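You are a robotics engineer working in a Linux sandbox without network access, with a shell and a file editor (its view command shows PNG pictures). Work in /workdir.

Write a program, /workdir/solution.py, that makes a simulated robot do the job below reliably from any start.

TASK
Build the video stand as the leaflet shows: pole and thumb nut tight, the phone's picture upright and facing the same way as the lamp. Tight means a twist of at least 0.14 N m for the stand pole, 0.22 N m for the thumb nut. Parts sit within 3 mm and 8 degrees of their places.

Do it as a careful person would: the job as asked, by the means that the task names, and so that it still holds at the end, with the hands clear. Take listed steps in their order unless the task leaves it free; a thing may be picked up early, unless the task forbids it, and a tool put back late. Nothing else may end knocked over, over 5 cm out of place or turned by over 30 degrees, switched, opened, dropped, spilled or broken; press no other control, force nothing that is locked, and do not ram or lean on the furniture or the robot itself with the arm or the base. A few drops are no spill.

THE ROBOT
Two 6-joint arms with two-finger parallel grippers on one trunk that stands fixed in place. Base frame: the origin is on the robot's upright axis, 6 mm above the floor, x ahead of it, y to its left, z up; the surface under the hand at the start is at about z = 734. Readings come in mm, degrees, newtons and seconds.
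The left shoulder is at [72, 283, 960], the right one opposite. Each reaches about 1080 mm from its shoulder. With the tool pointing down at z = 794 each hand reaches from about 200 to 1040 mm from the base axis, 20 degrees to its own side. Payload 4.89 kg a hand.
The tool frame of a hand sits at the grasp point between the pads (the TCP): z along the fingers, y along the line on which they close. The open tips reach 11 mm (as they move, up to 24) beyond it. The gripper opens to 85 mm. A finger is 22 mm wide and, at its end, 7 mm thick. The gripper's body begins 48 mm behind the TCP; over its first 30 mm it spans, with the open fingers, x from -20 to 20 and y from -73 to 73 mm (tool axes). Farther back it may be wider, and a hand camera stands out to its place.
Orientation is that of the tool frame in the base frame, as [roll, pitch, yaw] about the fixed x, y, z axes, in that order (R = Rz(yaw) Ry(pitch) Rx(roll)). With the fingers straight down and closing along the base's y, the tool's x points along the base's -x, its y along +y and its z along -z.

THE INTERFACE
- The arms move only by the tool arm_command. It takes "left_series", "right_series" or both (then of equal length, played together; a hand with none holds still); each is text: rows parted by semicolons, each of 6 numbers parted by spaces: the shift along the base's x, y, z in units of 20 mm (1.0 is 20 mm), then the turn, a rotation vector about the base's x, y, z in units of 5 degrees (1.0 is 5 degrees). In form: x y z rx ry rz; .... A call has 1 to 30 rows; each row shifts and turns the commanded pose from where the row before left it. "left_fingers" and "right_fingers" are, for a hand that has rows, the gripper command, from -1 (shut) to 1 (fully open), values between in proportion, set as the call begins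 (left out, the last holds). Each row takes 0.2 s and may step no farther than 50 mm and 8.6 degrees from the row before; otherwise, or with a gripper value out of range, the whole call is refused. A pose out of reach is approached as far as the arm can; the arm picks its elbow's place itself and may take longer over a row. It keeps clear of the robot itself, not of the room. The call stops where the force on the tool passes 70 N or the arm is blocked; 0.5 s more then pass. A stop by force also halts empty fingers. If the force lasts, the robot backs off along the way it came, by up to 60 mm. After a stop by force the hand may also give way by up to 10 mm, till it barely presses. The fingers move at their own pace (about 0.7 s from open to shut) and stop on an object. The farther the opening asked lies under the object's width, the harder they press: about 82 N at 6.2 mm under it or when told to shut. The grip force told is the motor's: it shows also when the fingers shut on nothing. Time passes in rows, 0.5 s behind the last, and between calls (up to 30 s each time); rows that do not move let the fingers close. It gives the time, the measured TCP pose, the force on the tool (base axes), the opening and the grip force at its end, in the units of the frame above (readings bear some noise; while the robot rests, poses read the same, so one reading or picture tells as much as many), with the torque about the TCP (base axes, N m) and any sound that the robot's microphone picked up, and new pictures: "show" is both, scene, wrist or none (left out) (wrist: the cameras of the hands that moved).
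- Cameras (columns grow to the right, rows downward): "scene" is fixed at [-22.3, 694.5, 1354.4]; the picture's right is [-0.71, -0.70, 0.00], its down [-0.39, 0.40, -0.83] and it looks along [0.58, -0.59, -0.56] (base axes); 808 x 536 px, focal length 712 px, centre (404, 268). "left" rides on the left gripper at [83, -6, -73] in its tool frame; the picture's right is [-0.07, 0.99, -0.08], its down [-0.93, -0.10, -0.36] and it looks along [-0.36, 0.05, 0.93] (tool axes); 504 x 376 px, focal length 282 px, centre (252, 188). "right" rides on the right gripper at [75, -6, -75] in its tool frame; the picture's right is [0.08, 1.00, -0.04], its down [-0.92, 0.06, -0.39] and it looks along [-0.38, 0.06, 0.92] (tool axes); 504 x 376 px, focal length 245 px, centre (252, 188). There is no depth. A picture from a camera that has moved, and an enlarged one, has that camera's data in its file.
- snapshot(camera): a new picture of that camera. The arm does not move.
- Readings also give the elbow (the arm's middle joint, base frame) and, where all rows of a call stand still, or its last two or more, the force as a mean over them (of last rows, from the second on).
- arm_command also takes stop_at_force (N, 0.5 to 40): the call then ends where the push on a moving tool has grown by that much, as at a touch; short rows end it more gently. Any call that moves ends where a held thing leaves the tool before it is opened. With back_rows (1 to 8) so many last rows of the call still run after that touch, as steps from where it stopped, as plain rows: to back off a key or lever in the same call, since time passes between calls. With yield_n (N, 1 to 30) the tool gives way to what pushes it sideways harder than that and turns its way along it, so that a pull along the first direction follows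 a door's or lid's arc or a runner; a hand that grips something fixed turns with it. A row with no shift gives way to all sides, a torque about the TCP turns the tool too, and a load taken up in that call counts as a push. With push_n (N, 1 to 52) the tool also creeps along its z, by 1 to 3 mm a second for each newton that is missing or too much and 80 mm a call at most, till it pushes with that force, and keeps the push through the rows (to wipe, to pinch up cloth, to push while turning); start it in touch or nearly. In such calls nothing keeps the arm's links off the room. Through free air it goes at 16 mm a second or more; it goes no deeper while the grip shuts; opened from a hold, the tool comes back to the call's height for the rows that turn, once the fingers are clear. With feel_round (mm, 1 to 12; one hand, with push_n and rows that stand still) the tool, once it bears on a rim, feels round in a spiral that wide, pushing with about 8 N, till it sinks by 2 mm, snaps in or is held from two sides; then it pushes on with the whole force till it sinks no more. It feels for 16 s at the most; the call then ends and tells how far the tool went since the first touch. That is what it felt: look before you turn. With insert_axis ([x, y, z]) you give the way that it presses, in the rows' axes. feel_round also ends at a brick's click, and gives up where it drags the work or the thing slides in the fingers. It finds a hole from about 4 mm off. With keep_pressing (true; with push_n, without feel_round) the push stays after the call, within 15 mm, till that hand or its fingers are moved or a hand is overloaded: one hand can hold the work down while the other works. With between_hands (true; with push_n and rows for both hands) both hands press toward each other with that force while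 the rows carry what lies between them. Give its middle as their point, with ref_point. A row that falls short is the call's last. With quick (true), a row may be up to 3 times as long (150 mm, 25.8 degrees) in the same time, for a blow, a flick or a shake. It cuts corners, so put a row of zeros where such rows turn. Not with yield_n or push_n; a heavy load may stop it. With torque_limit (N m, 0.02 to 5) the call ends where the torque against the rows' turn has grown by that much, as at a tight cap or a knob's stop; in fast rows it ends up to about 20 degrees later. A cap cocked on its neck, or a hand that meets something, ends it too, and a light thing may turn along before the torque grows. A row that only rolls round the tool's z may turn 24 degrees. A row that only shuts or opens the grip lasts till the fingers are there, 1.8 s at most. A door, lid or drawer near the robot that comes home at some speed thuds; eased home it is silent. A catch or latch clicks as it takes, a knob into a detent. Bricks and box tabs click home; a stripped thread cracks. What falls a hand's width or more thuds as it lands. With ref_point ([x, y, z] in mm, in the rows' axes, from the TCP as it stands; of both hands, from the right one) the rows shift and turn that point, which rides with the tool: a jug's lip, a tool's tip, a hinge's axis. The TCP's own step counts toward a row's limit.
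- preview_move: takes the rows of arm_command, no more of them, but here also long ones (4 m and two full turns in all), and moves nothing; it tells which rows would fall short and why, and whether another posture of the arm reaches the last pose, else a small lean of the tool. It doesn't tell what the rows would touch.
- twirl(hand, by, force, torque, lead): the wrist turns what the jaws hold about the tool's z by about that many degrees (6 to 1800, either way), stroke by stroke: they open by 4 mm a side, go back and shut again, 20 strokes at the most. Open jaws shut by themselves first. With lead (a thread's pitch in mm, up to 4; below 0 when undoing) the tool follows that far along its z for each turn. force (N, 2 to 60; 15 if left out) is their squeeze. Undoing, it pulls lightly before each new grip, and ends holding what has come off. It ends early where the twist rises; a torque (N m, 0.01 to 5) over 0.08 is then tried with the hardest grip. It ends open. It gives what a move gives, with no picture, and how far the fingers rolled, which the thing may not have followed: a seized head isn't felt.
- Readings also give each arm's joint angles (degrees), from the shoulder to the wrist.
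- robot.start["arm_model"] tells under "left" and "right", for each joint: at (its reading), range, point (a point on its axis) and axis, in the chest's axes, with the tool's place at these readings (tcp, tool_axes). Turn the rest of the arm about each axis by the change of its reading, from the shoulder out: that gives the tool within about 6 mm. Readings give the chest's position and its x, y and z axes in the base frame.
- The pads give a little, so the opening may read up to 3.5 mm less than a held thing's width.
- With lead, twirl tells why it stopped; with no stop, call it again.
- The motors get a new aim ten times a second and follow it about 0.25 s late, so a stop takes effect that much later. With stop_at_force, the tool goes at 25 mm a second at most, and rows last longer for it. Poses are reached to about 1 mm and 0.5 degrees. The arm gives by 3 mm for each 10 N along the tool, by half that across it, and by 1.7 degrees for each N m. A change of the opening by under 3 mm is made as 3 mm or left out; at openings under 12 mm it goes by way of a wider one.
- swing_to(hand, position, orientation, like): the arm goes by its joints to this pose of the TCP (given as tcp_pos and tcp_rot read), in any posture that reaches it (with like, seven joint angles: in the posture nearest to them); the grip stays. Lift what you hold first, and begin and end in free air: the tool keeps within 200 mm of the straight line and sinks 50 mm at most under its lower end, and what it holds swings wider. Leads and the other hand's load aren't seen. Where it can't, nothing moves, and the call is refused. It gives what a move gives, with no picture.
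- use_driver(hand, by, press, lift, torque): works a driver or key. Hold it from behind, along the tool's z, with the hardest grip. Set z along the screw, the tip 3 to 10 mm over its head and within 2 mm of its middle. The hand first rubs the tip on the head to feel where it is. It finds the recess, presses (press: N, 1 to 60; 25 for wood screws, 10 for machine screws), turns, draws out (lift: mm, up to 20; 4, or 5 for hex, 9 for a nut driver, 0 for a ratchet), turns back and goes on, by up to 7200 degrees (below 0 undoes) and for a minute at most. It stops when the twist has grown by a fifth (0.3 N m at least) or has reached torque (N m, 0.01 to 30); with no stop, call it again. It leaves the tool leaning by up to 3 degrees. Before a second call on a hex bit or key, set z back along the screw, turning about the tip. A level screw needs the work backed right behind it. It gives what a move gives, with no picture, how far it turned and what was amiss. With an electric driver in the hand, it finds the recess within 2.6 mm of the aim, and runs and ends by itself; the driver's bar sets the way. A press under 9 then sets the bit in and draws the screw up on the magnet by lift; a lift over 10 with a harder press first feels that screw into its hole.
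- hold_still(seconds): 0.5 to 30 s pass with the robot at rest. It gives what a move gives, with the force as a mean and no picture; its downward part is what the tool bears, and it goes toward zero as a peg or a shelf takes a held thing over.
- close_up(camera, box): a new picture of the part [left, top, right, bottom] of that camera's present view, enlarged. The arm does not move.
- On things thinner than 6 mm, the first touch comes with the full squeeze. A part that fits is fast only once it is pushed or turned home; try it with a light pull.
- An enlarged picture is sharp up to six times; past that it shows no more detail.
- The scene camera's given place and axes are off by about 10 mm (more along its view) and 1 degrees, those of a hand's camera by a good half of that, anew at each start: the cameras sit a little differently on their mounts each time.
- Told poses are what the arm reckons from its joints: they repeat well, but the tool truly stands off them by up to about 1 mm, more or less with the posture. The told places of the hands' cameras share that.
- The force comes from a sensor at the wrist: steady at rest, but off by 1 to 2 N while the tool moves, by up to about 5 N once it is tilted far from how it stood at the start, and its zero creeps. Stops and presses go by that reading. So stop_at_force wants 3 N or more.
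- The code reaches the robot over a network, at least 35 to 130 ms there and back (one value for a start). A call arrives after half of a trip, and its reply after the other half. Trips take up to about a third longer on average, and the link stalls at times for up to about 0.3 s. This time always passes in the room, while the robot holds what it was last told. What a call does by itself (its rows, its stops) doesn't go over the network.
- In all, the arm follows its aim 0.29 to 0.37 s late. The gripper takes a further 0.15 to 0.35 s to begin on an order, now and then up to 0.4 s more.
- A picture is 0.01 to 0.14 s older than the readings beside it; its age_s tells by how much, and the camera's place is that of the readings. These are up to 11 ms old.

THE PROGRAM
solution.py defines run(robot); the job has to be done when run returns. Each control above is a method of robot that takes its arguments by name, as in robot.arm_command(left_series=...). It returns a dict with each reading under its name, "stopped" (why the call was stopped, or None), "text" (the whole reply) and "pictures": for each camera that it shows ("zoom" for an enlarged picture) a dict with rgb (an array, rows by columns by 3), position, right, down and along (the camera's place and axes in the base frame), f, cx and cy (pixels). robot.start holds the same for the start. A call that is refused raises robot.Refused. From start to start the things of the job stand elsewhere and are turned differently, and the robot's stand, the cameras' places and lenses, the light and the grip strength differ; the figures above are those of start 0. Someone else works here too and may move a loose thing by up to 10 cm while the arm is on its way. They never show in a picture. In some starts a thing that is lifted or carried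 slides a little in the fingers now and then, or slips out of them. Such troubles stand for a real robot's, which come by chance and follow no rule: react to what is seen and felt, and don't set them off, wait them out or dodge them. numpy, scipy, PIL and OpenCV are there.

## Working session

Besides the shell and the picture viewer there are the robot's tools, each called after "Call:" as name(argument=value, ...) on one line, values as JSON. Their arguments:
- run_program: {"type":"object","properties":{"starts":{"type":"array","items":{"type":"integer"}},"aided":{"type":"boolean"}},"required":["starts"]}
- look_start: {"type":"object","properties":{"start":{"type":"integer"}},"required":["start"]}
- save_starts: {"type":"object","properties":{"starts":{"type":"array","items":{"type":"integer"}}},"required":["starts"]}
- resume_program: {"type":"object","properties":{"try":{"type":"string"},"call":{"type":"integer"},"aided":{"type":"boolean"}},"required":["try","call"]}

Start 0 reads:
t: 0.0
left_tcp_pos: [585.6, 329.4, 1010.5]
left_tcp_rot: [-179.9, -0.1, 179.9]
left_wrist_force: [0.0, 0.0, 0.0]
left_moment: [0.0, 0.0, 0.0]
left_opening: 85.2
left_grip_force: 0.0
left_joint angles: [-4.8, 6.3, 0.0, 103.1, 109.3, 89.9, -4.9]
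left_elbow: [107.0, 417.1, 1382.1]
right_tcp_pos: [596.8, -168.3, 998.3]
right_tcp_rot: [180.0, 0.0, 179.9]
right_wrist_force: [0.0, 0.0, 0.0]
right_moment: [0.0, 0.0, 0.0]
right_opening: 85.2
right_grip_force: 0.1
right_joint angles: [12.1, 14.7, 0.0, 94.8, 109.5, 90.0, 12.1]
right_elbow: [164.1, -391.0, 1370.8]
chest position: [-0.1, 0.3, 960.0]
chest axes: [[1.0, -0.0004, 0.0], [0.0004, 1.0, 0.0], [0.0, 0.0, 1.0]]
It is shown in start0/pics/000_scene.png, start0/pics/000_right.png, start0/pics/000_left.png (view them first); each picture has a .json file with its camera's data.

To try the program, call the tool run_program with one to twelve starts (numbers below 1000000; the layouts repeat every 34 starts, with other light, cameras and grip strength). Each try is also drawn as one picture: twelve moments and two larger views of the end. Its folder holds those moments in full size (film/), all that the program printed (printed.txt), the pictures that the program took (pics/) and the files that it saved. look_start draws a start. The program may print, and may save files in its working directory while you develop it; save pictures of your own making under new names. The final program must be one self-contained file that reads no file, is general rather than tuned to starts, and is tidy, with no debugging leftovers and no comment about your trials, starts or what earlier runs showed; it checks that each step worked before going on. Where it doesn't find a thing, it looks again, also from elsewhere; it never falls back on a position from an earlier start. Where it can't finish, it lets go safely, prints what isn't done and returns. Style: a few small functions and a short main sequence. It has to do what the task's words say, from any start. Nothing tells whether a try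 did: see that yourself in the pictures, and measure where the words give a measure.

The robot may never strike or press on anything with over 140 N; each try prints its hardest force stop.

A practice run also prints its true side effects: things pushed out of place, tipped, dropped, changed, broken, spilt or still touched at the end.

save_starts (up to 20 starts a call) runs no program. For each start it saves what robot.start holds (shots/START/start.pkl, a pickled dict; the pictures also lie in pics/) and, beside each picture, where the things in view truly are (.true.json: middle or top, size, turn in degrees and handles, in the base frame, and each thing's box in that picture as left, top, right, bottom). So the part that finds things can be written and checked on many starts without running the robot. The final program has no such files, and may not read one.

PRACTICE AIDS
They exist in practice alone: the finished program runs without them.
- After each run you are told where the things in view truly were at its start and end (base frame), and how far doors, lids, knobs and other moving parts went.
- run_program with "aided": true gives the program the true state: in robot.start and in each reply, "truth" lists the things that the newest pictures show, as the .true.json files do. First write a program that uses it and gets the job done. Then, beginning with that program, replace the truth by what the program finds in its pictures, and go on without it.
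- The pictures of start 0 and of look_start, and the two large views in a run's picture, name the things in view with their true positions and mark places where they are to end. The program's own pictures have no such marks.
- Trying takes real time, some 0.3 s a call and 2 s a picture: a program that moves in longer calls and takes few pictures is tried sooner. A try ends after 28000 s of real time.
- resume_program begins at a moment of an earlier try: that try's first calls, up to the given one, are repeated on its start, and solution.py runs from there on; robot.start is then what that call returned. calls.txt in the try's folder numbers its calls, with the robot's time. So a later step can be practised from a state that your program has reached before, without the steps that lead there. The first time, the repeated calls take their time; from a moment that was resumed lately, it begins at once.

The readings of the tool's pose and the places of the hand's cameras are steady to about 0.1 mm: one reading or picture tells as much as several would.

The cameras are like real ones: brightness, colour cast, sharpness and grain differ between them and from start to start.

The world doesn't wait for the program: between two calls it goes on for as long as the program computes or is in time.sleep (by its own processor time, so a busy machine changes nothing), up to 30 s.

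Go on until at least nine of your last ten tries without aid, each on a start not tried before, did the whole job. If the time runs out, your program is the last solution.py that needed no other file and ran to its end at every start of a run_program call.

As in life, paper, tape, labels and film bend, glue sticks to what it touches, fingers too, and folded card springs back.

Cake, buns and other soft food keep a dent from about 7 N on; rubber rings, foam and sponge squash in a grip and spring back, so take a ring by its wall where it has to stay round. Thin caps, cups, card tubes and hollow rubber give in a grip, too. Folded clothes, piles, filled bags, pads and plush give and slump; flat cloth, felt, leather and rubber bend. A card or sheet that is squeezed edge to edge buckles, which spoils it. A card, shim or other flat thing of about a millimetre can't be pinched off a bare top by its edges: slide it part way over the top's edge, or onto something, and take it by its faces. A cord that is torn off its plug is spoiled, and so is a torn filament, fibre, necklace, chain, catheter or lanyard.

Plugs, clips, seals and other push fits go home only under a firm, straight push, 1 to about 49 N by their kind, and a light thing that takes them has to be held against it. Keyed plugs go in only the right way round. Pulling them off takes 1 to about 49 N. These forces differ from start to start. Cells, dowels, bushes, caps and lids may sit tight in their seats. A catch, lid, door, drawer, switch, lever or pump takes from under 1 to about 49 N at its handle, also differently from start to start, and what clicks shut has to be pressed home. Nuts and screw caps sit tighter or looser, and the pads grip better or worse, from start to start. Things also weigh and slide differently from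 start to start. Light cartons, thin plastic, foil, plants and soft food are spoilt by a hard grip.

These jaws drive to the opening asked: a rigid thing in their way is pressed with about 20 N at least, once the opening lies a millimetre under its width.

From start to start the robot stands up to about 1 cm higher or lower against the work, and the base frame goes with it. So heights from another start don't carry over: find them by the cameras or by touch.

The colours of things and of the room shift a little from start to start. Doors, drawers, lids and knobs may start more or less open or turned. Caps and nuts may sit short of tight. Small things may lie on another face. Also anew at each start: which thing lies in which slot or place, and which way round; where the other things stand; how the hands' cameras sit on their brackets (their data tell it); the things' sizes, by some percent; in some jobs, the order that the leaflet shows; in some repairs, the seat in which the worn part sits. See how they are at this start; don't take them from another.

```bash
cd /workdir; ls -laR . | head -50; cat start0/pics/*.json; nproc; free -g; python3 -c "import cv2, scipy, numpy; print(cv2.__version__, scipy.__version__, numpy.__version__)"; pip list 2>/dev/null
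```

```text
.:
total 16
drwxr-xr-x  4 agent agent 4096 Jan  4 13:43 .
drwxr-xr-x 22 root  root  4096 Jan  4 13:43 ..
drwxr-xr-x  2 agent agent 4096 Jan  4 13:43 pics
drwxr-xr-x  3 agent agent 4096 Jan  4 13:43 start0

./pics:
total 8
drwxr-xr-x 2 agent agent 4096 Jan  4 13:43 .
drwxr-xr-x 4 agent agent 4096 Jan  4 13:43 ..

./start0:
total 12
drwxr-xr-x 3 agent agent 4096 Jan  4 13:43 .
drwxr-xr-x 4 agent agent 4096 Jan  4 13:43 ..
drwxr-xr-x 2 agent agent 4096 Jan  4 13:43 pics

./start0/pics:
total 1304
drwxr-xr-x 2 agent agent   4096 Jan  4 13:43 .
drwxr-xr-x 3 agent agent   4096 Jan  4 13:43 ..
-rw-r--r-- 1 agent agent    194 Jan  1  1970 000_left.json
-rw-r--r-- 1 agent agent 310999 Jan  1  1970 000_left.png
-rw-r--r-- 1 agent agent    197 Jan  1  1970 000_right.json
-rw-r--r-- 1 agent agent 270847 Jan  1  1970 000_right.png
-rw-r--r-- 1 agent agent    196 Jan  1  1970 000_scene.json
-rw-r--r-- 1 agent agent 728967 Jan  1  1970 000_scene.png
{"position": [502.0, 324.8, 1083.7], "right": [0.0749, 0.994, 0.0798], "down": [0.929, -0.0987, 0.3568], "along": [0.3625, 0.0475, -0.9308], "f": 282.1, "cx": 252.0, "cy": 188.0, "age_s": 0.019}{"position": [522.8, -173.7, 1072.8], "right": [-0.0774, 0.9964, 0.0352], "down": [0.9201, 0.0578, 0.3876], "along": [0.3841, 0.0624, -0.9212], "f": 245.3, "cx": 252.0, "cy": 188.0, "age_s": 0.022}{"position": [-22.3, 694.5, 1354.4], "right": [-0.7125, -0.7017, 0.0], "down": [-0.3949, 0.4009, -0.8267], "along": [0.5801, -0.589, -0.5627], "f": 712.1, "cx": 404.0, "cy": 268.0, "age_s": 0.043}2
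               total        used        free      shared  buff/cache   available
Mem:               3           0           3           0           0           3
Swap:              0           0           0
4.12.0 1.16.1 2.3.5
```

View /workdir/start0/pics/000_scene.png

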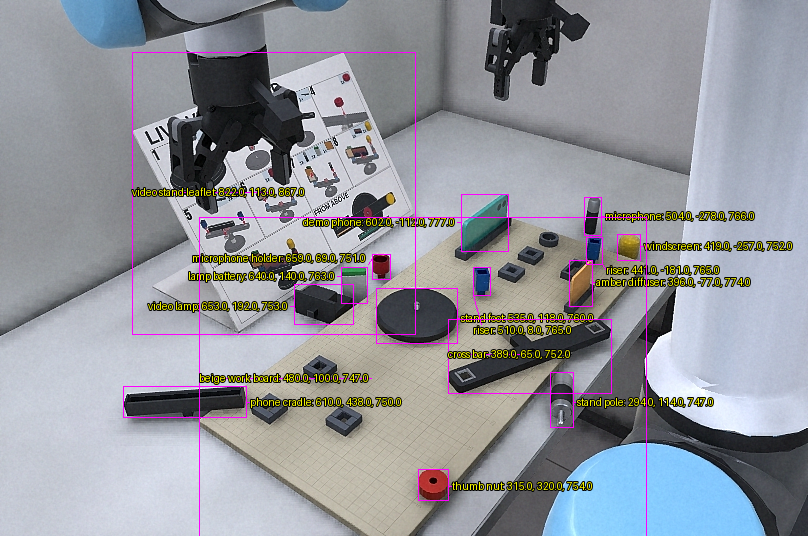

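View /workdir/start0/pics/000_right.png

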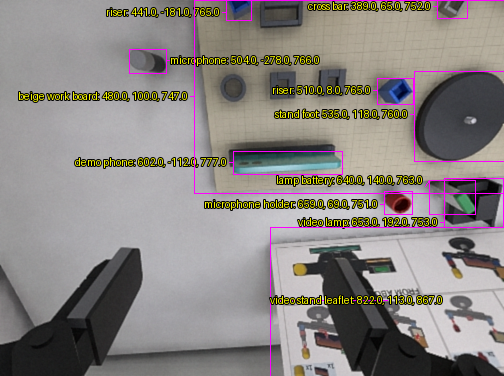

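View /workdir/start0/pics/000_left.png

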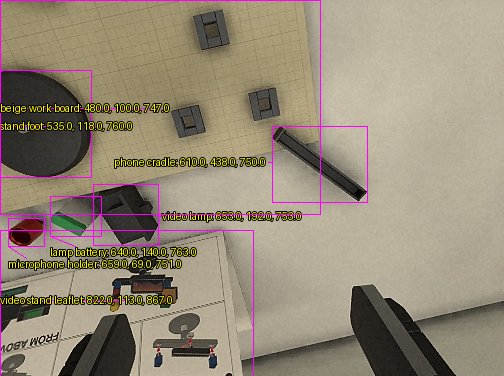

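Call:
save_starts(starts=[0,1,2,3,4,5,6,7,8,9,10,11,12,13,14,15,16,17,18,19])

```text
shots/0: start.pkl, pics/000_scene.true.json, pics/000_right.true.json, pics/000_left.true.json
shots/1: start.pkl, pics/000_scene.true.json, pics/000_right.true.json, pics/000_left.true.json
shots/2: start.pkl, pics/000_scene.true.json, pics/000_right.true.json, pics/000_left.true.json
shots/3: start.pkl, pics/000_scene.true.json, pics/000_right.true.json, pics/000_left.true.json
shots/4: start.pkl, pics/000_scene.true.json, pics/000_right.true.json, pics/000_left.true.json
shots/5: start.pkl, pics/000_scene.true.json, pics/000_right.true.json, pics/000_left.true.json
shots/6: start.pkl, pics/000_scene.true.json, pics/000_right.true.json, pics/000_left.true.json
shots/7: start.pkl, pics/000_scene.true.json, pics/000_right.true.json, pics/000_left.true.json
shots/8: start.pkl, pics/000_scene.true.json, pics/000_right.true.json, pics/000_left.true.json
shots/9: start.pkl, pics/000_scene.true.json, pics/000_right.true.json, pics/000_left.true.json
shots/10: start.pkl, pics/000_scene.true.json, pics/000_right.true.json, pics/000_left.true.json
shots/11: start.pkl, pics/000_scene.true.json, pics/000_right.true.json, pics/000_left.true.json
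shots/12: start.pkl, pics/000_scene.true.json, pics/000_right.true.json, pics/000_left.true.json
shots/13: start.pkl, pics/000_scene.true.json, pics/000_right.true.json, pics/000_left.true.json
shots/14: start.pkl, pics/000_scene.true.json, pics/000_right.true.json, pics/000_left.true.json
shots/15: start.pkl, pics/000_scene.true.json, pics/000_right.true.json, pics/000_left.true.json
shots/16: start.pkl, pics/000_scene.true.json, pics/000_right.true.json, pics/000_left.true.json
shots/17: start.pkl, pics/000_scene.true.json, pics/000_right.true.json, pics/000_left.true.json
shots/18: start.pkl, pics/000_scene.true.json, pics/000_right.true.json, pics/000_left.true.json
shots/19: start.pkl, pics/000_scene.true.json, pics/000_right.true.json, pics/000_left.true.json
```

```bash
cd /workdir; ls shots shots/0 shots/0/*; cat shots/0/pics/*scene.true.json; python3 -c "
import pickle
s=pickle.load(open('shots/0/start.pkl','rb'))
for k,v in s.items():
    if k!='pictures': print(k,':',v)
print(s['pictures']['scene'].keys())
"
```

```text
shots/0/start.pkl

shots:
0
1
10
11
12
13
14
15
16
17
18
19
2
3
4
5
6
7
8
9

shots/0:
pics
start.pkl

shots/0/pics:
000_left.json
000_left.png
000_left.true.json
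000_right.json
000_right.png
000_right.true.json
000_scene.json
000_scene.png
000_scene.true.json
{"time_s": 0.0, "things": [{"name": "stand foot", "centre": [535.0, 118.0, 760.0], "size": [114.0, 114.0, 27.0], "yaw": -5.0, "tilt": 0, "foot_top_z": [746.0, 773.0], "box": [376, 288, 457, 343]}, {"name": "cross bar", "centre": [389.0, 65.0, 752.0], "size": [241.0, 72.0, 12.0], "yaw": 72.0, "tilt": 0, "foot_top_z": [746.0, 758.0], "box": [448, 319, 611, 393]}, {"name": "riser", "centre": [510.0, 8.0, 765.0], "size": [20.0, 20.0, 39.0], "yaw": -40.0, "tilt": 0, "foot_top_z": [746.0, 785.0], "box": [473, 267, 490, 295]}, {"name": "riser", "centre": [441.0, -181.0, 765.0], "size": [20.0, 20.0, 39.0], "yaw": -60.0, "tilt": 0, "foot_top_z": [746.0, 785.0], "box": [586, 237, 602, 264]}, {"name": "phone cradle", "centre": [610.0, 438.0, 750.0], "size": [138.0, 17.0, 31.0], "yaw": 50.0, "tilt": 1, "foot_top_z": [733.0, 767.0], "box": [123, 386, 246, 417]}, {"name": "demo phone", "centre": [602.0, -112.0, 777.0], "size": [129.0, 8.0, 63.0], "yaw": 98.0, "tilt": 0, "foot_top_z": [746.0, 809.0], "box": [461, 194, 508, 251]}, {"name": "video lamp", "centre": [653.0, 192.0, 753.0], "size": [69.0, 38.0, 59.0], "yaw": 17.0, "tilt": 93, "foot_top_z": [732.0, 773.0], "box": [294, 284, 353, 324]}, {"name": "amber diffuser", "centre": [396.0, -77.0, 774.0], "size": [61.0, 3.0, 56.0], "yaw": -82.0, "tilt": 3, "foot_top_z": [746.0, 802.0], "box": [569, 260, 592, 306]}, {"name": "lamp battery", "centre": [640.0, 140.0, 763.0], "size": [35.0, 12.0, 57.0], "yaw": 49.0, "tilt": 0, "foot_top_z": [734.0, 791.0], "box": [341, 267, 367, 303]}, {"name": "microphone holder", "centre": [659.0, 69.0, 751.0], "size": [27.0, 27.0, 34.0], "yaw": -36.0, "tilt": 0, "foot_top_z": [734.0, 768.0], "box": [372, 254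, 390, 279]}, {"name": "microphone", "centre": [504.0, -278.0, 766.0], "size": [20.0, 20.0, 64.0], "yaw": -179.0, "tilt": 0, "foot_top_z": [734.0, 798.0], "box": [584, 197, 601, 235]}, {"name": "windscreen", "centre": [419.0, -257.0, 752.0], "corners": [[406.0, -267.0, 755.0], [430.0, -269.0, 737.0], [431.0, -247.0, 737.0], [409.0, -244.0, 755.0]], "top_z": 770.0, "box": [617, 234, 640, 260]}, {"name": "stand pole", "centre": [294.0, 114.0, 747.0], "size": [25.0, 25.0, 79.0], "yaw": 123.0, "tilt": 90, "foot_top_z": [734.0, 760.0], "box": [550, 372, 573, 427]}, {"name": "thumb nut", "centre": [315.0, 320.0, 754.0], "size": [31.0, 31.0, 16.0], "yaw": -149.0, "tilt": 0, "foot_top_z": [746.0, 762.0], "box": [418, 469, 448, 500]}, {"name": "video stand leaflet", "centre": [822.0, 113.0, 867.0], "size": [420.0, 193.0, 265.0], "yaw": -81.0, "tilt": 0, "foot_top_z": [734.0, 999.0], "box": [132, 52, 415, 334]}, {"name": "beige work board", "centre": [480.0, 100.0, 747.0], "size": [647.0, 294.0, 25.0], "yaw": -82.0, "tilt": 0, "foot_top_z": [734.0, 760.0], "box": [199, 217, 646, 536]}]}stopped : None
text : t: 0.0
left_tcp_pos: [585.6, 329.4, 1010.5]
left_tcp_rot: [-179.9, -0.1, 179.9]
left_wrist_force: [0.0, 0.0, 0.0]
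left_moment: [0.0, 0.0, 0.0]
left_opening: 85.2
left_grip_force: 0.0
left_joint angles: [-4.8, 6.3, 0.0, 103.1, 109.3, 89.9, -4.9]
left_elbow: [107.0, 417.1, 1382.1]
right_tcp_pos: [596.8, -168.3, 998.3]
right_tcp_rot: [180.0, 0.0, 179.9]
right_wrist_force: [0.0, 0.0, 0.0]
right_moment: [0.0, 0.0, 0.0]
right_opening: 85.2
right_grip_force: 0.1
right_joint angles: [12.1, 14.7, 0.0, 94.8, 109.5, 90.0, 12.1]
right_elbow: [164.1, -391.0, 1370.8]
chest position: [-0.1, 0.3, 960.0]
chest axes: [[1.0, -0.0004, 0.0], [0.0004, 1.0, 0.0], [0.0, 0.0, 1.0]]
t : 0.0
left_tcp_pos : [585.6, 329.4, 1010.5]
left_tcp_rot : [-179.9, -0.1, 179.9]
left_wrist_force : [0.0, 0.0, 0.0]
left_moment : [0.0, 0.0, 0.0]
left_opening : 85.2
left_grip_force : 0.0
left_joint angles : [-4.8, 6.3, 0.0, 103.1, 109.3, 89.9, -4.9]
left_elbow : [107.0, 417.1, 1382.1]
right_tcp_pos : [596.8, -168.3, 998.3]
right_tcp_rot : [180.0, 0.0, 179.9]
right_wrist_force : [0.0, 0.0, 0.0]
right_moment : [0.0, 0.0, 0.0]
right_opening : 85.2
right_grip_force : 0.1
right_joint angles : [12.1, 14.7, 0.0, 94.8, 109.5, 90.0, 12.1]
right_elbow : [164.1, -391.0, 1370.8]
chest position : [-0.1, 0.3, 960.0]
chest axes : [[1.0, -0.0004, 0.0], [0.0004, 1.0, 0.0], [0.0, 0.0, 1.0]]
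arm_model : {'left': {'at': [-4.84, 6.25, 0.0, 103.1, 109.29, 89.9, -4.9], 'range': [[-170.0, 170.0], [-95.0, 112.0], [0.0, 0.0], [2.0, 164.0], [-66.0, 273.0], [-170.0, 170.0], [-175.0, 175.0]], 'point': [[60.0, 420.0, 0.0], [71.7, 282.5, 0.0], [71.7, 282.5, 0.0], [106.7, 416.9, 422.5], [475.3, 448.1, 292.6], [486.0, 321.6, 292.6], [585.5, 329.9, 192.5]], 'axis': [[0.0, 0.0, -1.0], [-0.0844, 0.9964, 0.0], [0.0, 0.0, 0.0], [-0.0844, 0.9964, 0.0], [0.0844, -0.9964, 0.0], [0.9964, 0.0844, -0.0011], [0.0009, 0.0018, 1.0]], 'slides': [False, False, False, False, False, False, False], 'tcp': [585.4, 329.6, 50.4], 'tool_axes': [[-1.0, 0.001, 0.0009], [0.001, 1.0, -0.0018], [-0.0009, -0.0018, -1.0]]}, 'right': {'at': [12.09, 14.73, 0.0, 94.76, 109.48, 90.01, 12.12], 'range': [[-170.0, 170.0], [-95.0, 112.0], [0.0, 0.0], [2.0, 164.0], [-66.0, 273.0], [-170.0, 170.0], [-175.0, 175.0]], 'point': [[60.0, -420.0, 0.0], [31.1, -285.1, 0.0], [31.1, -285.1, 0.0], [164.2, -390.5, 411.0], [525.5, -313.2, 280.2], [499.0, -189.0, 280.2], [596.7, -168.1, 180.2]], 'axis': [[0.0, 0.0, 1.0], [-0.2094, 0.9778, 0.0], [0.0, 0.0, 0.0], [-0.2094, 0.9778, 0.0], [0.2094, -0.9778, 0.0], [-0.9778, -0.2094, 0.0001], [-0.0001, -0.0002, -1.0]], 'slides': [False, False, False, False, False, False, False], 'tcp': [596.7, -168.1, 38.2], 'tool_axes': [[-1.0, 0.0006, 0.0001], [0.0006, 1.0, -0.0002], [-0.0001, -0.0002, -1.0]]}}
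dict_keys(['position', 'right', 'down', 'along', 'f', 'cx', 'cy', 'age_s', 'rgb'])
```

Call:
save_starts(starts=[20,21,22,23,24,25,26,27,28,29,30,31,32,33,34,35,68,69,102,103])

```text
shots/20: start.pkl, pics/000_scene.true.json, pics/000_right.true.json, pics/000_left.true.json
shots/21: start.pkl, pics/000_scene.true.json, pics/000_right.true.json, pics/000_left.true.json
shots/22: start.pkl, pics/000_scene.true.json, pics/000_right.true.json, pics/000_left.true.json
shots/23: start.pkl, pics/000_scene.true.json, pics/000_right.true.json, pics/000_left.true.json
shots/24: start.pkl, pics/000_scene.true.json, pics/000_right.true.json, pics/000_left.true.json
shots/25: start.pkl, pics/000_scene.true.json, pics/000_right.true.json, pics/000_left.true.json
shots/26: start.pkl, pics/000_scene.true.json, pics/000_right.true.json, pics/000_left.true.json
shots/27: start.pkl, pics/000_scene.true.json, pics/000_right.true.json, pics/000_left.true.json
shots/28: start.pkl, pics/000_scene.true.json, pics/000_right.true.json, pics/000_left.true.json
shots/29: start.pkl, pics/000_scene.true.json, pics/000_right.true.json, pics/000_left.true.json
shots/30: start.pkl, pics/000_scene.true.json, pics/000_right.true.json, pics/000_left.true.json
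shots/31: start.pkl, pics/000_scene.true.json, pics/000_right.true.json, pics/000_left.true.json
start 32: the simulator could not run this start; take another
shots/33: start.pkl, pics/000_scene.true.json, pics/000_right.true.json, pics/000_left.true.json
shots/34: start.pkl, pics/000_scene.true.json, pics/000_right.true.json, pics/000_left.true.json
shots/35: start.pkl, pics/000_scene.true.json, pics/000_right.true.json, pics/000_left.true.json
shots/68: start.pkl, pics/000_scene.true.json, pics/000_right.true.json, pics/000_left.true.json
shots/69: start.pkl, pics/000_scene.true.json, pics/000_right.true.json, pics/000_left.true.json
shots/102: start.pkl, pics/000_scene.true.json, pics/000_right.true.json, pics/000_left.true.json
shots/103: start.pkl, pics/000_scene.true.json, pics/000_right.true.json, pics/000_left.true.json
```

```bash
cd /workdir; mkdir -p tools view; cat > tools/mont.py <<'E'
import sys,cv2,numpy as np
def mont(files,out,cols=3,scale=1.0,labels=None):
    ims=[cv2.imread(f) if isinstance(f,str) else f for f in files]
    ims=[cv2.resize(i,None,fx=scale,fy=scale,interpolation=cv2.INTER_AREA if scale<1 else cv2.INTER_CUBIC) for i in ims]
    h=max(i.shape[0] for i in ims);w=max(i.shape[1] for i in ims)
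    rows=(len(ims)+cols-1)//cols
    M=np.zeros((rows*h,cols*w,3),np.uint8)
    for k,i in enumerate(ims):
        r,c=divmod(k,cols);M[r*h:r*h+i.shape[0],c*w:c*w+i.shape[1]]=i
        l=labels[k] if labels else (files[k][-28:] if isinstance(files[k],str) else str(k))
        cv2.putText(M,str(l),(c*w+3,r*h+14),0,0.45,(0,0,0),3);cv2.putText(M,str(l),(c*w+3,r*h+14),0,0.45,(0,255,255),1)
    cv2.imwrite(out,M)
if __name__=='__main__':
    mont(sys.argv[4:],sys.argv[1],int(sys.argv[2]),float(sys.argv[3]))
E
python3 tools/mont.py view/a.png 2 1 shots/{1,2,3,4}/pics/000_scene.png
```

```text
(no output)
```

View /workdir/view/a.png

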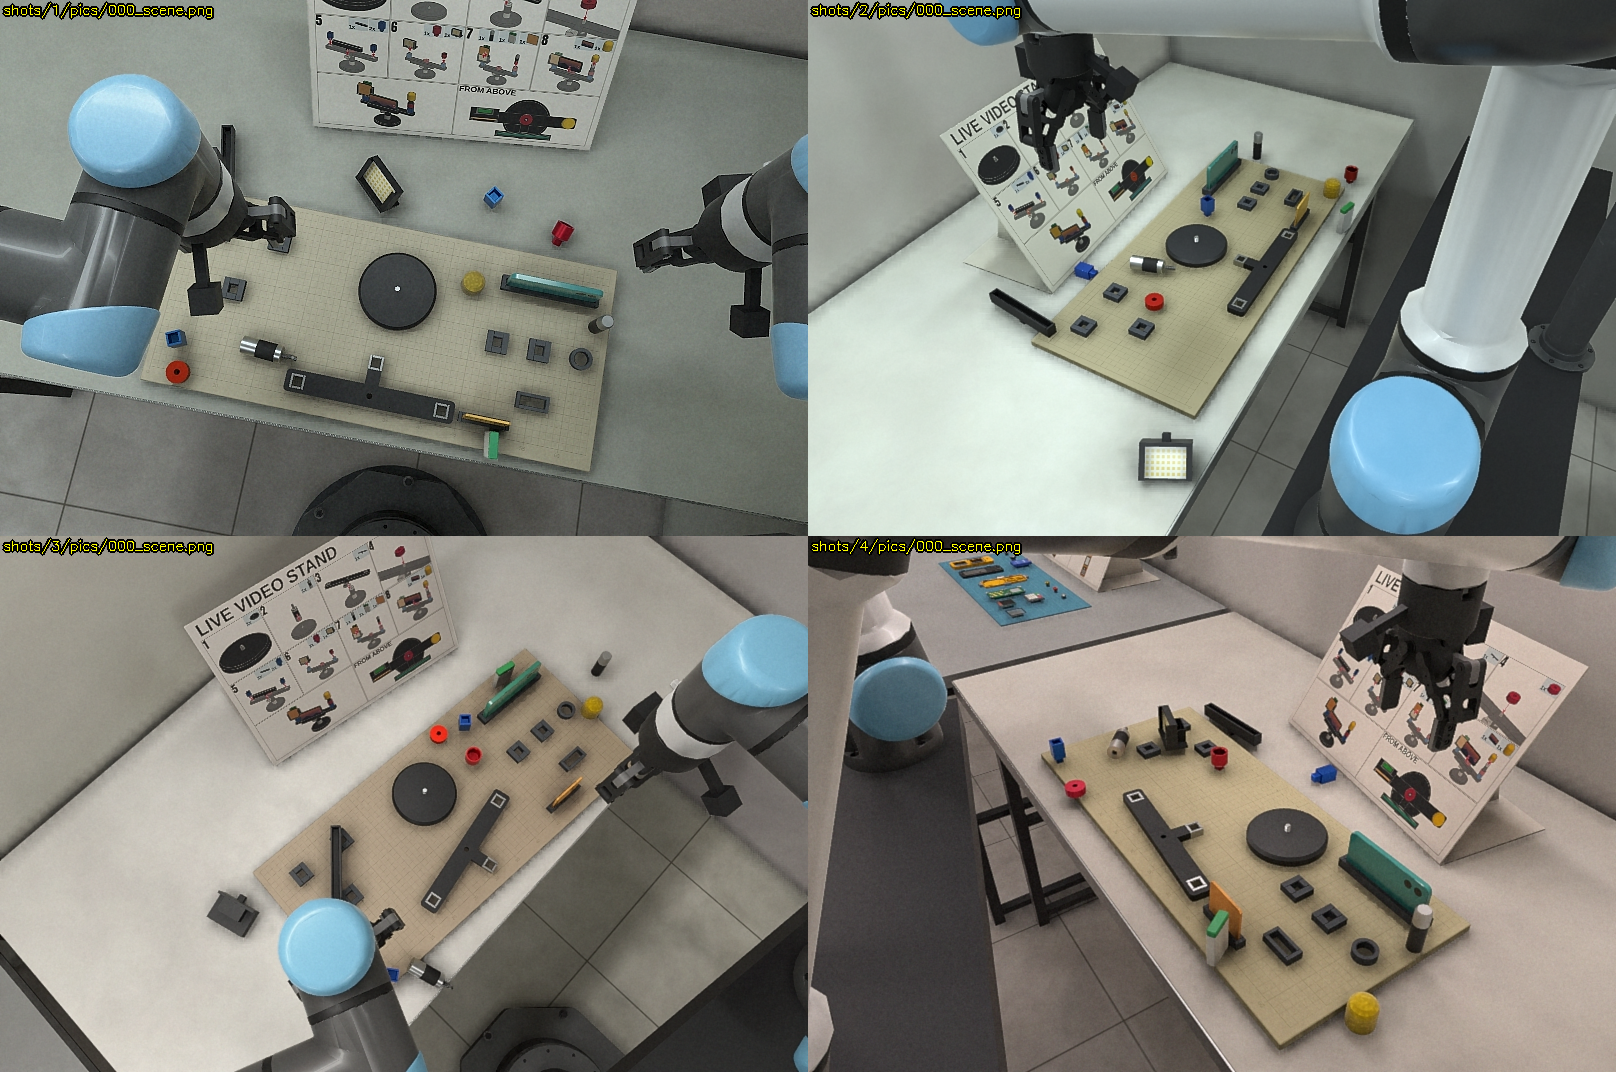

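```bash
cd /workdir; cat > tools/truth.py <<'E'
import json,glob,os
def load(s):
    d={}
    out=[]
    for c in ('scene','left','right'):
        for t in json.load(open(f'/workdir/shots/{s}/pics/000_{c}.true.json'))['things']:
            key=(t['name'],tuple(t.get('centre',t.get('top',[0]))))
            if key not in d: d[key]=t; out.append(t)
    return out
S=sorted(int(x) for x in os.listdir('/workdir/shots') if os.path.exists(f'/workdir/shots/{x}/start.pkl'))
E
cd tools; python3 -c "
from truth import *
import collections
names=collections.Counter(t['name'] for s in S for t in load(s)); print(names)
for n in ['video lamp','phone cradle','riser','microphone holder']:
    print(n)
    for s in S:
        print(s,' | '.join('%s y%s t%s'%([int(x) for x in t['centre']],t.get('yaw'),t.get('tilt')) for t in load(s) if t['name']==n),end=';  ')
    print()
"
```

```text
Counter({'riser': 78, 'stand foot': 39, 'cross bar': 39, 'phone cradle': 39, 'demo phone': 39, 'video lamp': 39, 'amber diffuser': 39, 'lamp battery': 39, 'microphone holder': 39, 'microphone': 39, 'windscreen': 39, 'stand pole': 39, 'thumb nut': 39, 'beige work board': 37, 'video stand leaflet': 27})
video lamp
0 [653, 192, 753] y17.0 t93;  1 [686, -36, 760] y-149.0 t31;  2 [323, 399, 753] y29.0 t131;  3 [726, 301, 761] y-155.0 t93;  4 [495, 328, 791] y-95.0 t0;  5 [662, 197, 775] y-96.0 t0;  6 [686, 371, 767] y164.0 t0;  7 [345, 229, 774] y-114.0 t0;  8 [532, 223, 774] y168.0 t0;  9 [601, 359, 774] y-83.0 t21;  10 [686, 185, 768] y-160.0 t0;  11 [711, 376, 755] y-49.0 t31;  12 [682, 266, 784] y171.0 t0;  13 [408, 237, 783] y-45.0 t0;  14 [824, 279, 779] y-108.0 t0;  15 [644, 195, 786] y-105.0 t0;  16 [564, 377, 777] y-164.0 t25;  17 [586, 428, 762] y-138.0 t21;  18 [561, 297, 779] y59.0 t0;  19 [528, 371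, 771] y-108.0 t21;  20 [632, 359, 764] y-155.0 t21;  21 [562, 262, 790] y-112.0 t0;  22 [615, 271, 789] y-125.0 t0;  23 [785, 201, 762] y154.0 t21;  24 [561, 348, 764] y116.0 t1;  25 [582, 485, 756] y167.0 t93;  26 [587, 366, 757] y62.0 t92;  27 [269, 119, 756] y60.0 t31;  28 [675, 46, 786] y161.0 t0;  29 [853, 116, 765] y-2.0 t21;  30 [708, 0, 760] y16.0 t21;  31 [476, 175, 788] y-18.0 t0;  33 [669, 288, 783] y-22.0 t0;  34 [655, 237, 763] y28.0 t21;  35 [696, -67, 756] y-155.0 t131;  68 [667, 191, 753] y37.0 t93;  69 [684, -37, 760] y-147.0 t31;  102 [667, 192, 753] y36.0 t93;  103 [690, -37, 760] y-153.0 t31;  
phone cradle
0 [610, 438, 750] y50.0 t1;  1 [723, 188, 751] y-2.0 t1;  2 [658, 299, 748] y174.0 t1;  3 [684, 120, 770] y146.0 t0;  4 [609, 344, 765] y-72.0 t0;  5 [426, 302, 773] y-38.0 t0;  6 [447, 233, 765] y89.0 t0;  7 [521, 298, 761] y-26.0 t0;  8 [335, 160, 760] y111.0 t0;  9 [681, 139, 772] y170.0 t0;  10 [528, 171, 767] y176.0 t0;  11 [627, 254, 757] y115.0 t0;  12 [659, 405, 759] y-108.0 t1;  13 [554, 124, 769] y43.0 t0;  14 [677, 187, 766] y125.0 t0;  15 [463, 350, 761] y-108.0 t1;  16 [590, 201, 755] y-94.0 t90;  17 [494, 244, 760] y-17.0 t0;  18 [388, 307, 765] y-86.0 t0;  19 [823, 278, 757] y170.0 t1;  20 [407, 279, 763] y112.0 t0;  21 [623, 24, 762] y-99.0 t54;  22 [734, 308, 764] y-76.0 t0;  23 [626, 72, 760] y-20.0 t0;  24 [758, -18, 751] y-104.0 t0;  25 [520, 299, 765] y107.0 t0;  26 [790, 175, 749] y62.0 t0;  27 [388, 222, 758] y50.0 t0;  28 [747, 54, 761] y90.0 t0;  29 [592, 217, 764] y-20.0 t0;  30 [537, 116, 758] y81.0 t0;  31 [551, -11, 774] y136.0 t0;  33 [830, 338, 757] y-92.0 t0;  34 [609, 438, 750] y50.0 t1;  35 [723, 189, 751] y-1.0 t1;  68 [608, 439, 750] y54.0 t1;  69 [721, 191, 751] y0.0 t1;  102 [609, 439, 750] y50.0 t1;  103 [722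, 190, 751] y0.0 t1;  
riser
0 [510, 8, 765] y-40.0 t0 | [441, -181, 765] y-60.0 t0;  1 [478, 258, 766] y10.0 t0 | [655, -197, 755] y-52.0 t0;  2 [539, -85, 763] y159.0 t0 | [638, 161, 742] y96.0 t90;  3 [487, 146, 774] y135.0 t0 | [766, -214, 774] y-35.0 t0;  4 [305, 342, 781] y98.0 t0 | [693, 161, 759] y96.0 t90;  5 [318, 156, 765] y15.0 t0 | [469, -252, 777] y133.0 t0;  6 [587, 124, 769] y-34.0 t0 | [513, -327, 769] y51.0 t0;  7 [280, 343, 754] y-137.0 t0 | [641, 30, 765] y94.0 t0;  8 [384, 149, 764] y34.0 t0 | [599, 81, 752] y-13.0 t0;  9 [666, -110, 776] y81.0 t0 | [748, 53, 776] y-158.0 t0;  10 [616, -136, 759] y33.0 t0 | [568, -306, 770] y-56.0 t0;  11 [784, 334, 749] y96.0 t0 | [580, -239, 761] y-82.0 t0;  12 [719, 345, 763] y-94.0 t0 | [620, -24, 774] y-151.0 t0;  13 [655, -40, 773] y52.0 t0 | [565, -92, 773] y116.0 t0;  14 [628, 194, 770] y-12.0 t0 | [658, -202, 770] y-68.0 t0;  15 [472, 9, 776] y7.0 t0 | [619, -210, 776] y128.0 t0;  16 [285, 430, 756] y-94.0 t90 | [476, -148, 778] y76.0 t0;  17 [694, -64, 753] y-57.0 t0 | [537, -124, 764] y100.0 t0;  18 [332, 187, 769] y-80.0 t0 | [339, -365, 758] y-38.0 t0;  19 [837, 209, 761] y-30.0 t0 | [420, -262, 773] y-58.0 t0;  20 [666, 1, 755] y154.0 t0 | [542, 241, 767] y-101.0 t0;  21 [661, 268, 768] y4.0 t0 | [438, -275, 780] y158.0 t2;  22 [641, 198, 779] y-54.0 t0 | [675, -122, 779] y87.0 t0;  23 [674, -41, 764] y105.0 t0 | [618, -267, 764] y66.0 t0;  24 [651, 163, 766] y114.0 t0 | [680, -218, 755] y54.0 t0;  25 [275, 459, 757] y-148.0 t0 | [367, -95, 769] y158.0 t0;  26 [587, -224, 764] y103.0 t2 | [464, -344, 753] y-172.0 t0;  27 [294, 237, 751] y-21.0 t0 | [261, 30, 751] y-144.0 t0;  28 [737, 162, 756] y-10.0 t90 | [774, -160, 765] y-29.0 t0;  29 [603, -364, 768] y154.0 t0 | [612, -181, 768] y55.0 t0;  30 [453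, 269, 751] y-15.0 t0 | [488, -368, 762] y-87.0 t0;  31 [650, -20, 778] y57.0 t0 | [453, -441, 778] y156.0 t0;  33 [500, 256, 773] y61.0 t0 | [586, -243, 773] y158.0 t0;  34 [510, 8, 765] y-40.0 t0 | [441, -181, 765] y-60.0 t0;  35 [478, 258, 766] y10.0 t0 | [655, -197, 755] y-53.0 t0;  68 [510, 8, 765] y-40.0 t0 | [441, -181, 765] y-60.0 t0;  69 [478, 258, 766] y10.0 t0 | [655, -198, 755] y-52.0 t0;  102 [510, 8, 765] y-40.0 t0 | [441, -181, 765] y-60.0 t0;  103 [478, 258, 766] y10.0 t0 | [655, -198, 755] y-53.0 t0;  
microphone holder
0 [659, 69, 751] y-36.0 t0;  1 [596, -292, 749] y-117.0 t62;  2 [346, -350, 749] y56.0 t0;  3 [706, -188, 772] y-45.0 t0;  4 [543, 232, 779] y-60.0 t0;  5 [687, -105, 775] y-81.0 t0;  6 [777, -280, 767] y-134.0 t0;  7 [521, -171, 763] y-78.0 t0;  8 [366, -177, 762] y-9.0 t0;  9 [452, -384, 762] y51.0 t0;  10 [299, -198, 757] y36.0 t2;  11 [568, -320, 759] y41.0 t0;  12 [501, -299, 760] y29.0 t0;  13 [352, -67, 759] y104.0 t0;  14 [446, -244, 756] y81.0 t0;  15 [677, -94, 774] y74.0 t0;  16 [326, -224, 775] y41.0 t0;  17 [641, -141, 762] y115.0 t0;  18 [389, -364, 755] y18.0 t0;  19 [685, -273, 771] y-47.0 t0;  20 [716, -80, 753] y124.0 t0;  21 [295, 22, 765] y-49.0 t0;  22 [463, -296, 766] y77.0 t0;  23 [438, -239, 762] y144.0 t2;  24 [605, -375, 749] y172.0 t90;  25 [449, -217, 755] y31.0 t0;  26 [435, -247, 761] y40.0 t0;  27 [573, -316, 749] y59.0 t0;  28 [601, -11, 774] y2.0 t0;  29 [771, -114, 765] y-165.0 t0;  30 [313, -350, 760] y-73.0 t0;  31 [678, -244, 763] y-1.0 t0;  33 [526, -246, 771] y-80.0 t0;  34 [659, 69, 751] y-36.0 t0;  35 [600, -294, 749] y-119.0 t90;  68 [659, 69, 751] y-36.0 t0;  69 [614, -297, 749] y-115.0 t90;  102 [659, 69, 751] y-36.0 t0;  103 [606, -287, 749] y-114.0 t90;  
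```

```bash
cd /workdir/tools; python3 -c "
from truth import *
import collections, numpy as np
names=collections.Counter(t['name'] for s in S for t in load(s))
for n in names:
    T=[(s,t) for s in S for t in load(s) if t['name']==n]
    c=np.array([t['centre'] for s,t in T])
    sz=np.array([t['size'] for s,t in T if 'size' in t])
    print(n,'range',c.min(0),c.max(0),'size',sz.min(0) if len(sz) else '',sz.max(0) if len(sz) else '')
    print('   tilts',[(s,t.get('tilt')) for s,t in T if t.get('tilt',0)>4])
for s in S:
    for t in load(s):
        if t['name']=='windscreen': print(s,t.get('top_z',0)-t['centre'][2],t.get('size'),end='; ')
"
cat > /workdir/solution.py <<'E'
import numpy as np
from scipy.spatial.transform import Rotation as Rot
def run(robot):
    s=robot.start
    T={t['name']:t for t in s['truth']}
    print(s['truth'][0])
    L=T['video stand leaflet']
    c=np.array(L['centre']); yaw=np.radians(L['yaw']+90)
    fw=np.array([np.cos(yaw),np.sin(yaw),0])
    robot.arm_command(left_series=';'.join(['-1 2 0.5 0 0 0']*6))
    # right hand looks at the leaflet
    R=Rot.from_euler('z',yaw)*Rot.from_euler('y',-35,degrees=True)*Rot.from_euler('xyz',[180,0,180],degrees=True)
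    al=R.apply([-0.38,0.06,0.92]); 
    p=c-al*340-R.apply([75,-6,-75])
    r=robot.swing_to(hand='right',position=list(p),orientation=list(R.as_euler('xyz',degrees=True)))
    print(r['text'])
    robot.snapshot(camera='right')
    robot.snapshot(camera='scene')
    for y in (60,140,220):
        for x in (90,200,310):
            r=robot.close_up(camera='right',box=[x,y,x+120,y+90])
    print(r['text'],{k:(v.shape if k=='rgb' else v) for k,v in r['pictures']['zoom'].items()})
E
```

```text
stand foot range [ 447. -173.  755.] [705. 146. 775.] size [107. 107.  26.] [116. 116.  28.]
   tilts []
cross bar range [ 335. -116.  748.] [579. 134. 767.] size [227.  68.  11.] [246.  74.  12.]
   tilts []
riser range [ 261. -441.  742.] [837. 459. 781.] size [18. 18. 37.] [20. 20. 40.]
   tilts [(2, 90), (4, 90), (16, 90), (28, 90)]
phone cradle range [335. -18. 748.] [830. 439. 774.] size [130.  16.  30.] [141.  17.  32.]
   tilts [(16, 90), (21, 54)]
demo phone range [ 465. -374.  773.] [776. -43. 793.] size [122.   8.  59.] [132.   8.  64.]
   tilts []
video lamp range [269. -67. 753.] [853. 485. 791.] size [65. 36. 55.] [70. 39. 60.]
   tilts [(0, 93), (1, 31), (2, 131), (3, 93), (9, 21), (11, 31), (16, 25), (17, 21), (19, 21), (20, 21), (23, 21), (25, 93), (26, 92), (27, 31), (29, 21), (30, 21), (34, 21), (35, 131), (68, 93), (69, 31), (102, 93), (103, 31)]
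amber diffuser range [ 309. -295.  769.] [575. -20. 789.] size [57.  3. 53.] [62.  3. 57.]
   tilts [(30, 5), (33, 6)]
lamp battery range [ 300. -443.  759.] [799. 140. 790.] size [33. 11. 54.] [36. 12. 58.]
   tilts [(33, 90)]
microphone holder range [ 295. -384.  749.] [777. 232. 779.] size [26. 26. 32.] [28. 28. 35.]
   tilts [(1, 62), (24, 90), (35, 90), (69, 90), (103, 90)]
microphone range [ 420. -496.  749.] [737. 302. 793.] size [18. 18. 60.] [20. 20. 65.]
   tilts [(10, 90)]
windscreen range [ 343. -490.  749.] [818. 118. 778.] size  
   tilts []
stand pole range [257.  63. 744.] [858. 507. 774.] size [24. 24. 75.] [26. 26. 81.]
   tilts [(0, 90), (1, 90), (2, 90), (3, 103), (4, 90), (5, 90), (6, 90), (7, 90), (8, 90), (9, 90), (10, 90), (11, 90), (12, 87), (13, 90), (14, 90), (15, 90), (16, 90), (17, 90), (18, 90), (19, 90), (20, 90), (21, 90), (22, 87), (23, 90), (24, 90), (25, 105), (26, 90), (27, 90), (28, 90), (29, 90), (30, 87), (31, 90), (33, 90), (34, 90), (35, 90), (68, 90), (69, 90), (102, 90), (103, 90)]
thumb nut range [ 237. -167.  738.] [785. 382. 769.] size [30. 30. 15.] [32. 32. 16.]
   tilts [(8, 25), (20, 25), (21, 24)]
video stand leaflet range [ 754. -168.  864.] [982. 207. 882.] size [420. 193. 265.] [420. 193. 265.]
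   tilts []
beige work board range [ 418. -137.  743.] [664. 155. 762.] size [610. 277.  24.] [660. 300.  26.]
   tilts []
0 18.0 None; 1 17.0 None; 2 17.0 None; 3 19.0 None; 4 17.0 None; 5 18.0 None; 6 17.0 None; 7 17.0 None; 8 18.0 None; 9 18.0 None; 10 18.0 None; 11 18.0 None; 12 18.0 None; 13 18.0 None; 14 17.0 None; 15 18.0 None; 16 18.0 None; 17 17.0 None; 18 17.0 None; 19 19.0 None; 20 17.0 None; 21 18.0 None; 22 17.0 None; 23 18.0 None; 24 17.0 None; 25 17.0 None; 26 17.0 None; 27 17.0 None; 28 17.0 None; 29 18.0 None; 30 17.0 None; 31 18.0 None; 33 19.0 None; 34 18.0 None; 35 17.0 None; 68 18.0 None; 69 17.0 None; 102 18.0 None; 103 17.0 None; 
```

Call:
run_program(starts=[0], aided=true)

```text
start 0: the program ran to its end; ended at 5 s after 13 calls; force stops 0; side effects: none; picture: runs/003_start0/film.png
truly, at the start (base frame, mm): stand foot middle [535.0, 118.0, 760.0], turned -5.0 degrees; cross bar middle [389.0, 65.0, 752.0], turned 72.0 degrees; riser middle [510.0, 8.0, 765.0], turned -40.0 degrees; riser middle [441.0, -181.0, 765.0], turned -60.0 degrees; phone cradle middle [610.0, 438.0, 750.0], turned 50.0 degrees; demo phone middle [602.0, -112.0, 777.0], turned 98.0 degrees; video lamp middle [653.0, 192.0, 753.0], turned 17.0 degrees; amber diffuser middle [396.0, -77.0, 774.0], turned -82.0 degrees; lamp battery middle [640.0, 140.0, 763.0], turned 49.0 degrees; microphone holder middle [659.0, 69.0, 751.0], turned -36.0 degrees; microphone middle [504.0, -278.0, 766.0], turned -179.0 degrees; windscreen middle [419.0, -257.0, 752.0]; stand pole middle [294.0, 114.0, 747.0], turned 123.0 degrees; thumb nut middle [315.0, 320.0, 754.0], turned -149.0 degrees; video stand leaflet middle [822.0, 113.0, 867.0], turned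 -81.0 degrees; beige work board middle [480.0, 100.0, 747.0], turned -82.0 degrees
truly, at the end (base frame, mm): stand foot middle [535.0, 118.0, 760.0], turned -5.0 degrees; cross bar middle [389.0, 65.0, 752.0], turned 72.0 degrees; riser middle [510.0, 8.0, 765.0], turned -40.0 degrees; riser middle [441.0, -181.0, 765.0], turned -60.0 degrees; phone cradle middle [610.0, 438.0, 750.0], turned 50.0 degrees; demo phone middle [602.0, -112.0, 777.0], turned 98.0 degrees; video lamp middle [653.0, 192.0, 753.0], turned 17.0 degrees; amber diffuser middle [396.0, -77.0, 774.0], turned -82.0 degrees; lamp battery middle [640.0, 140.0, 763.0], turned 49.0 degrees; microphone holder middle [659.0, 69.0, 751.0], turned -36.0 degrees; microphone middle [504.0, -278.0, 766.0], turned -179.0 degrees; thumb nut middle [315.0, 320.0, 754.0], turned -149.0 degrees; video stand leaflet middle [822.0, 113.0, 867.0], turned -81.0 degrees; beige work board middle [480.0, 100.0, 747.0], turned -82.0 degrees
{'name': 'stand foot', 'centre': [535.0, 118.0, 760.0], 'size': [114.0, 114.0, 27.0], 'yaw': -5.0, 'tilt': 0, 'foot_top_z': [746.0, 773.0]}
t: 4.3
left_tcp_pos: [464.9, 569.5, 1070.4]
left_tcp_rot: [-179.9, 0.0, 179.9]
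left_wrist_force: [-0.4, 0.2, -0.5]
left_moment: [-0.03, -0.06, 0.0]
left_opening: 85.2
left_grip_force: 0.1
left_joint angles: [-38.4, -10.3, 0.0, 109.9, 99.6, 89.9, -38.5]
left_elbow: [4.9, 366.8, 1378.1]
right_tcp_pos: [645.7, 70.8, 1030.9]
right_tcp_rot: [-179.9, 34.9, -170.8]
right_wrist_force: [2.8, 1.2, 0.5]
right_moment: [-0.18, 0.35, -0.08]
right_opening: 85.2
right_grip_force: 0.1
right_joint angles: [34.3, 27.1, 0.0, 87.3, 146.7, 104.2, 21.1]
right_elbow: [215.9, -304.9, 1338.1]
chest position: [-0.1, 0.3, 960.0]
chest axes: [[1.0, 0.0, 0.0], [0.0, 1.0, 0.0], [0.0, 0.0, 1.0]]
4.18 times; it has an f, cx and cy of its own {'position': array([ 544.6,   48.7, 1049.8]), 'right': array([-0.2415,  0.9702, -0.019 ]), 'down': array([0.5161, 0.145 , 0.8442]), 'along': array([ 0.8218,  0.194 , -0.5358]), 'f': 1024.7, 'cx': -241.0, 'cy': -133.7, 'age_s': 0.033, 'rgb': (376, 504, 3)}
```

```bash
cd /workdir; ls runs/003_start0 runs/003_start0/*/; cat runs/003_start0/calls.txt; python3 tools/mont.py view/a.png 3 1 runs/003_start0/pics/*zoom*.png
```

```text
runs/003_start0:
calls.txt
film
film.png
pics
printed.txt
solution.py

runs/003_start0/film/:
00_0s.png
01_0s.png
02_0s.png
03_4s.png
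04_4s.png
05_4s.png
06_4s.png
07_4s.png
08_4s.png
09_5s.png
10_5s.png
11_5s.png

runs/003_start0/pics/:
000_left.json
000_left.png
000_right.json
000_right.png
000_scene.json
000_scene.png
003_right.json
003_right.png
004_scene.json
004_scene.png
005_zoom.json
005_zoom.png
006_zoom.json
006_zoom.png
007_zoom.json
007_zoom.png
008_zoom.json
008_zoom.png
009_zoom.json
009_zoom.png
010_zoom.json
010_zoom.png
011_zoom.json
011_zoom.png
012_zoom.json
012_zoom.png
013_zoom.json
013_zoom.png
1 1.9 s arm_command
2 4.3 s swing_to
3 4.4 s snapshot
4 4.5 s snapshot
5 4.5 s close_up
6 4.6 s close_up
7 4.7 s close_up
8 4.7 s close_up
9 4.8 s close_up
10 4.9 s close_up
11 5.0 s close_up
12 5.0 s close_up
13 5.1 s close_up
```

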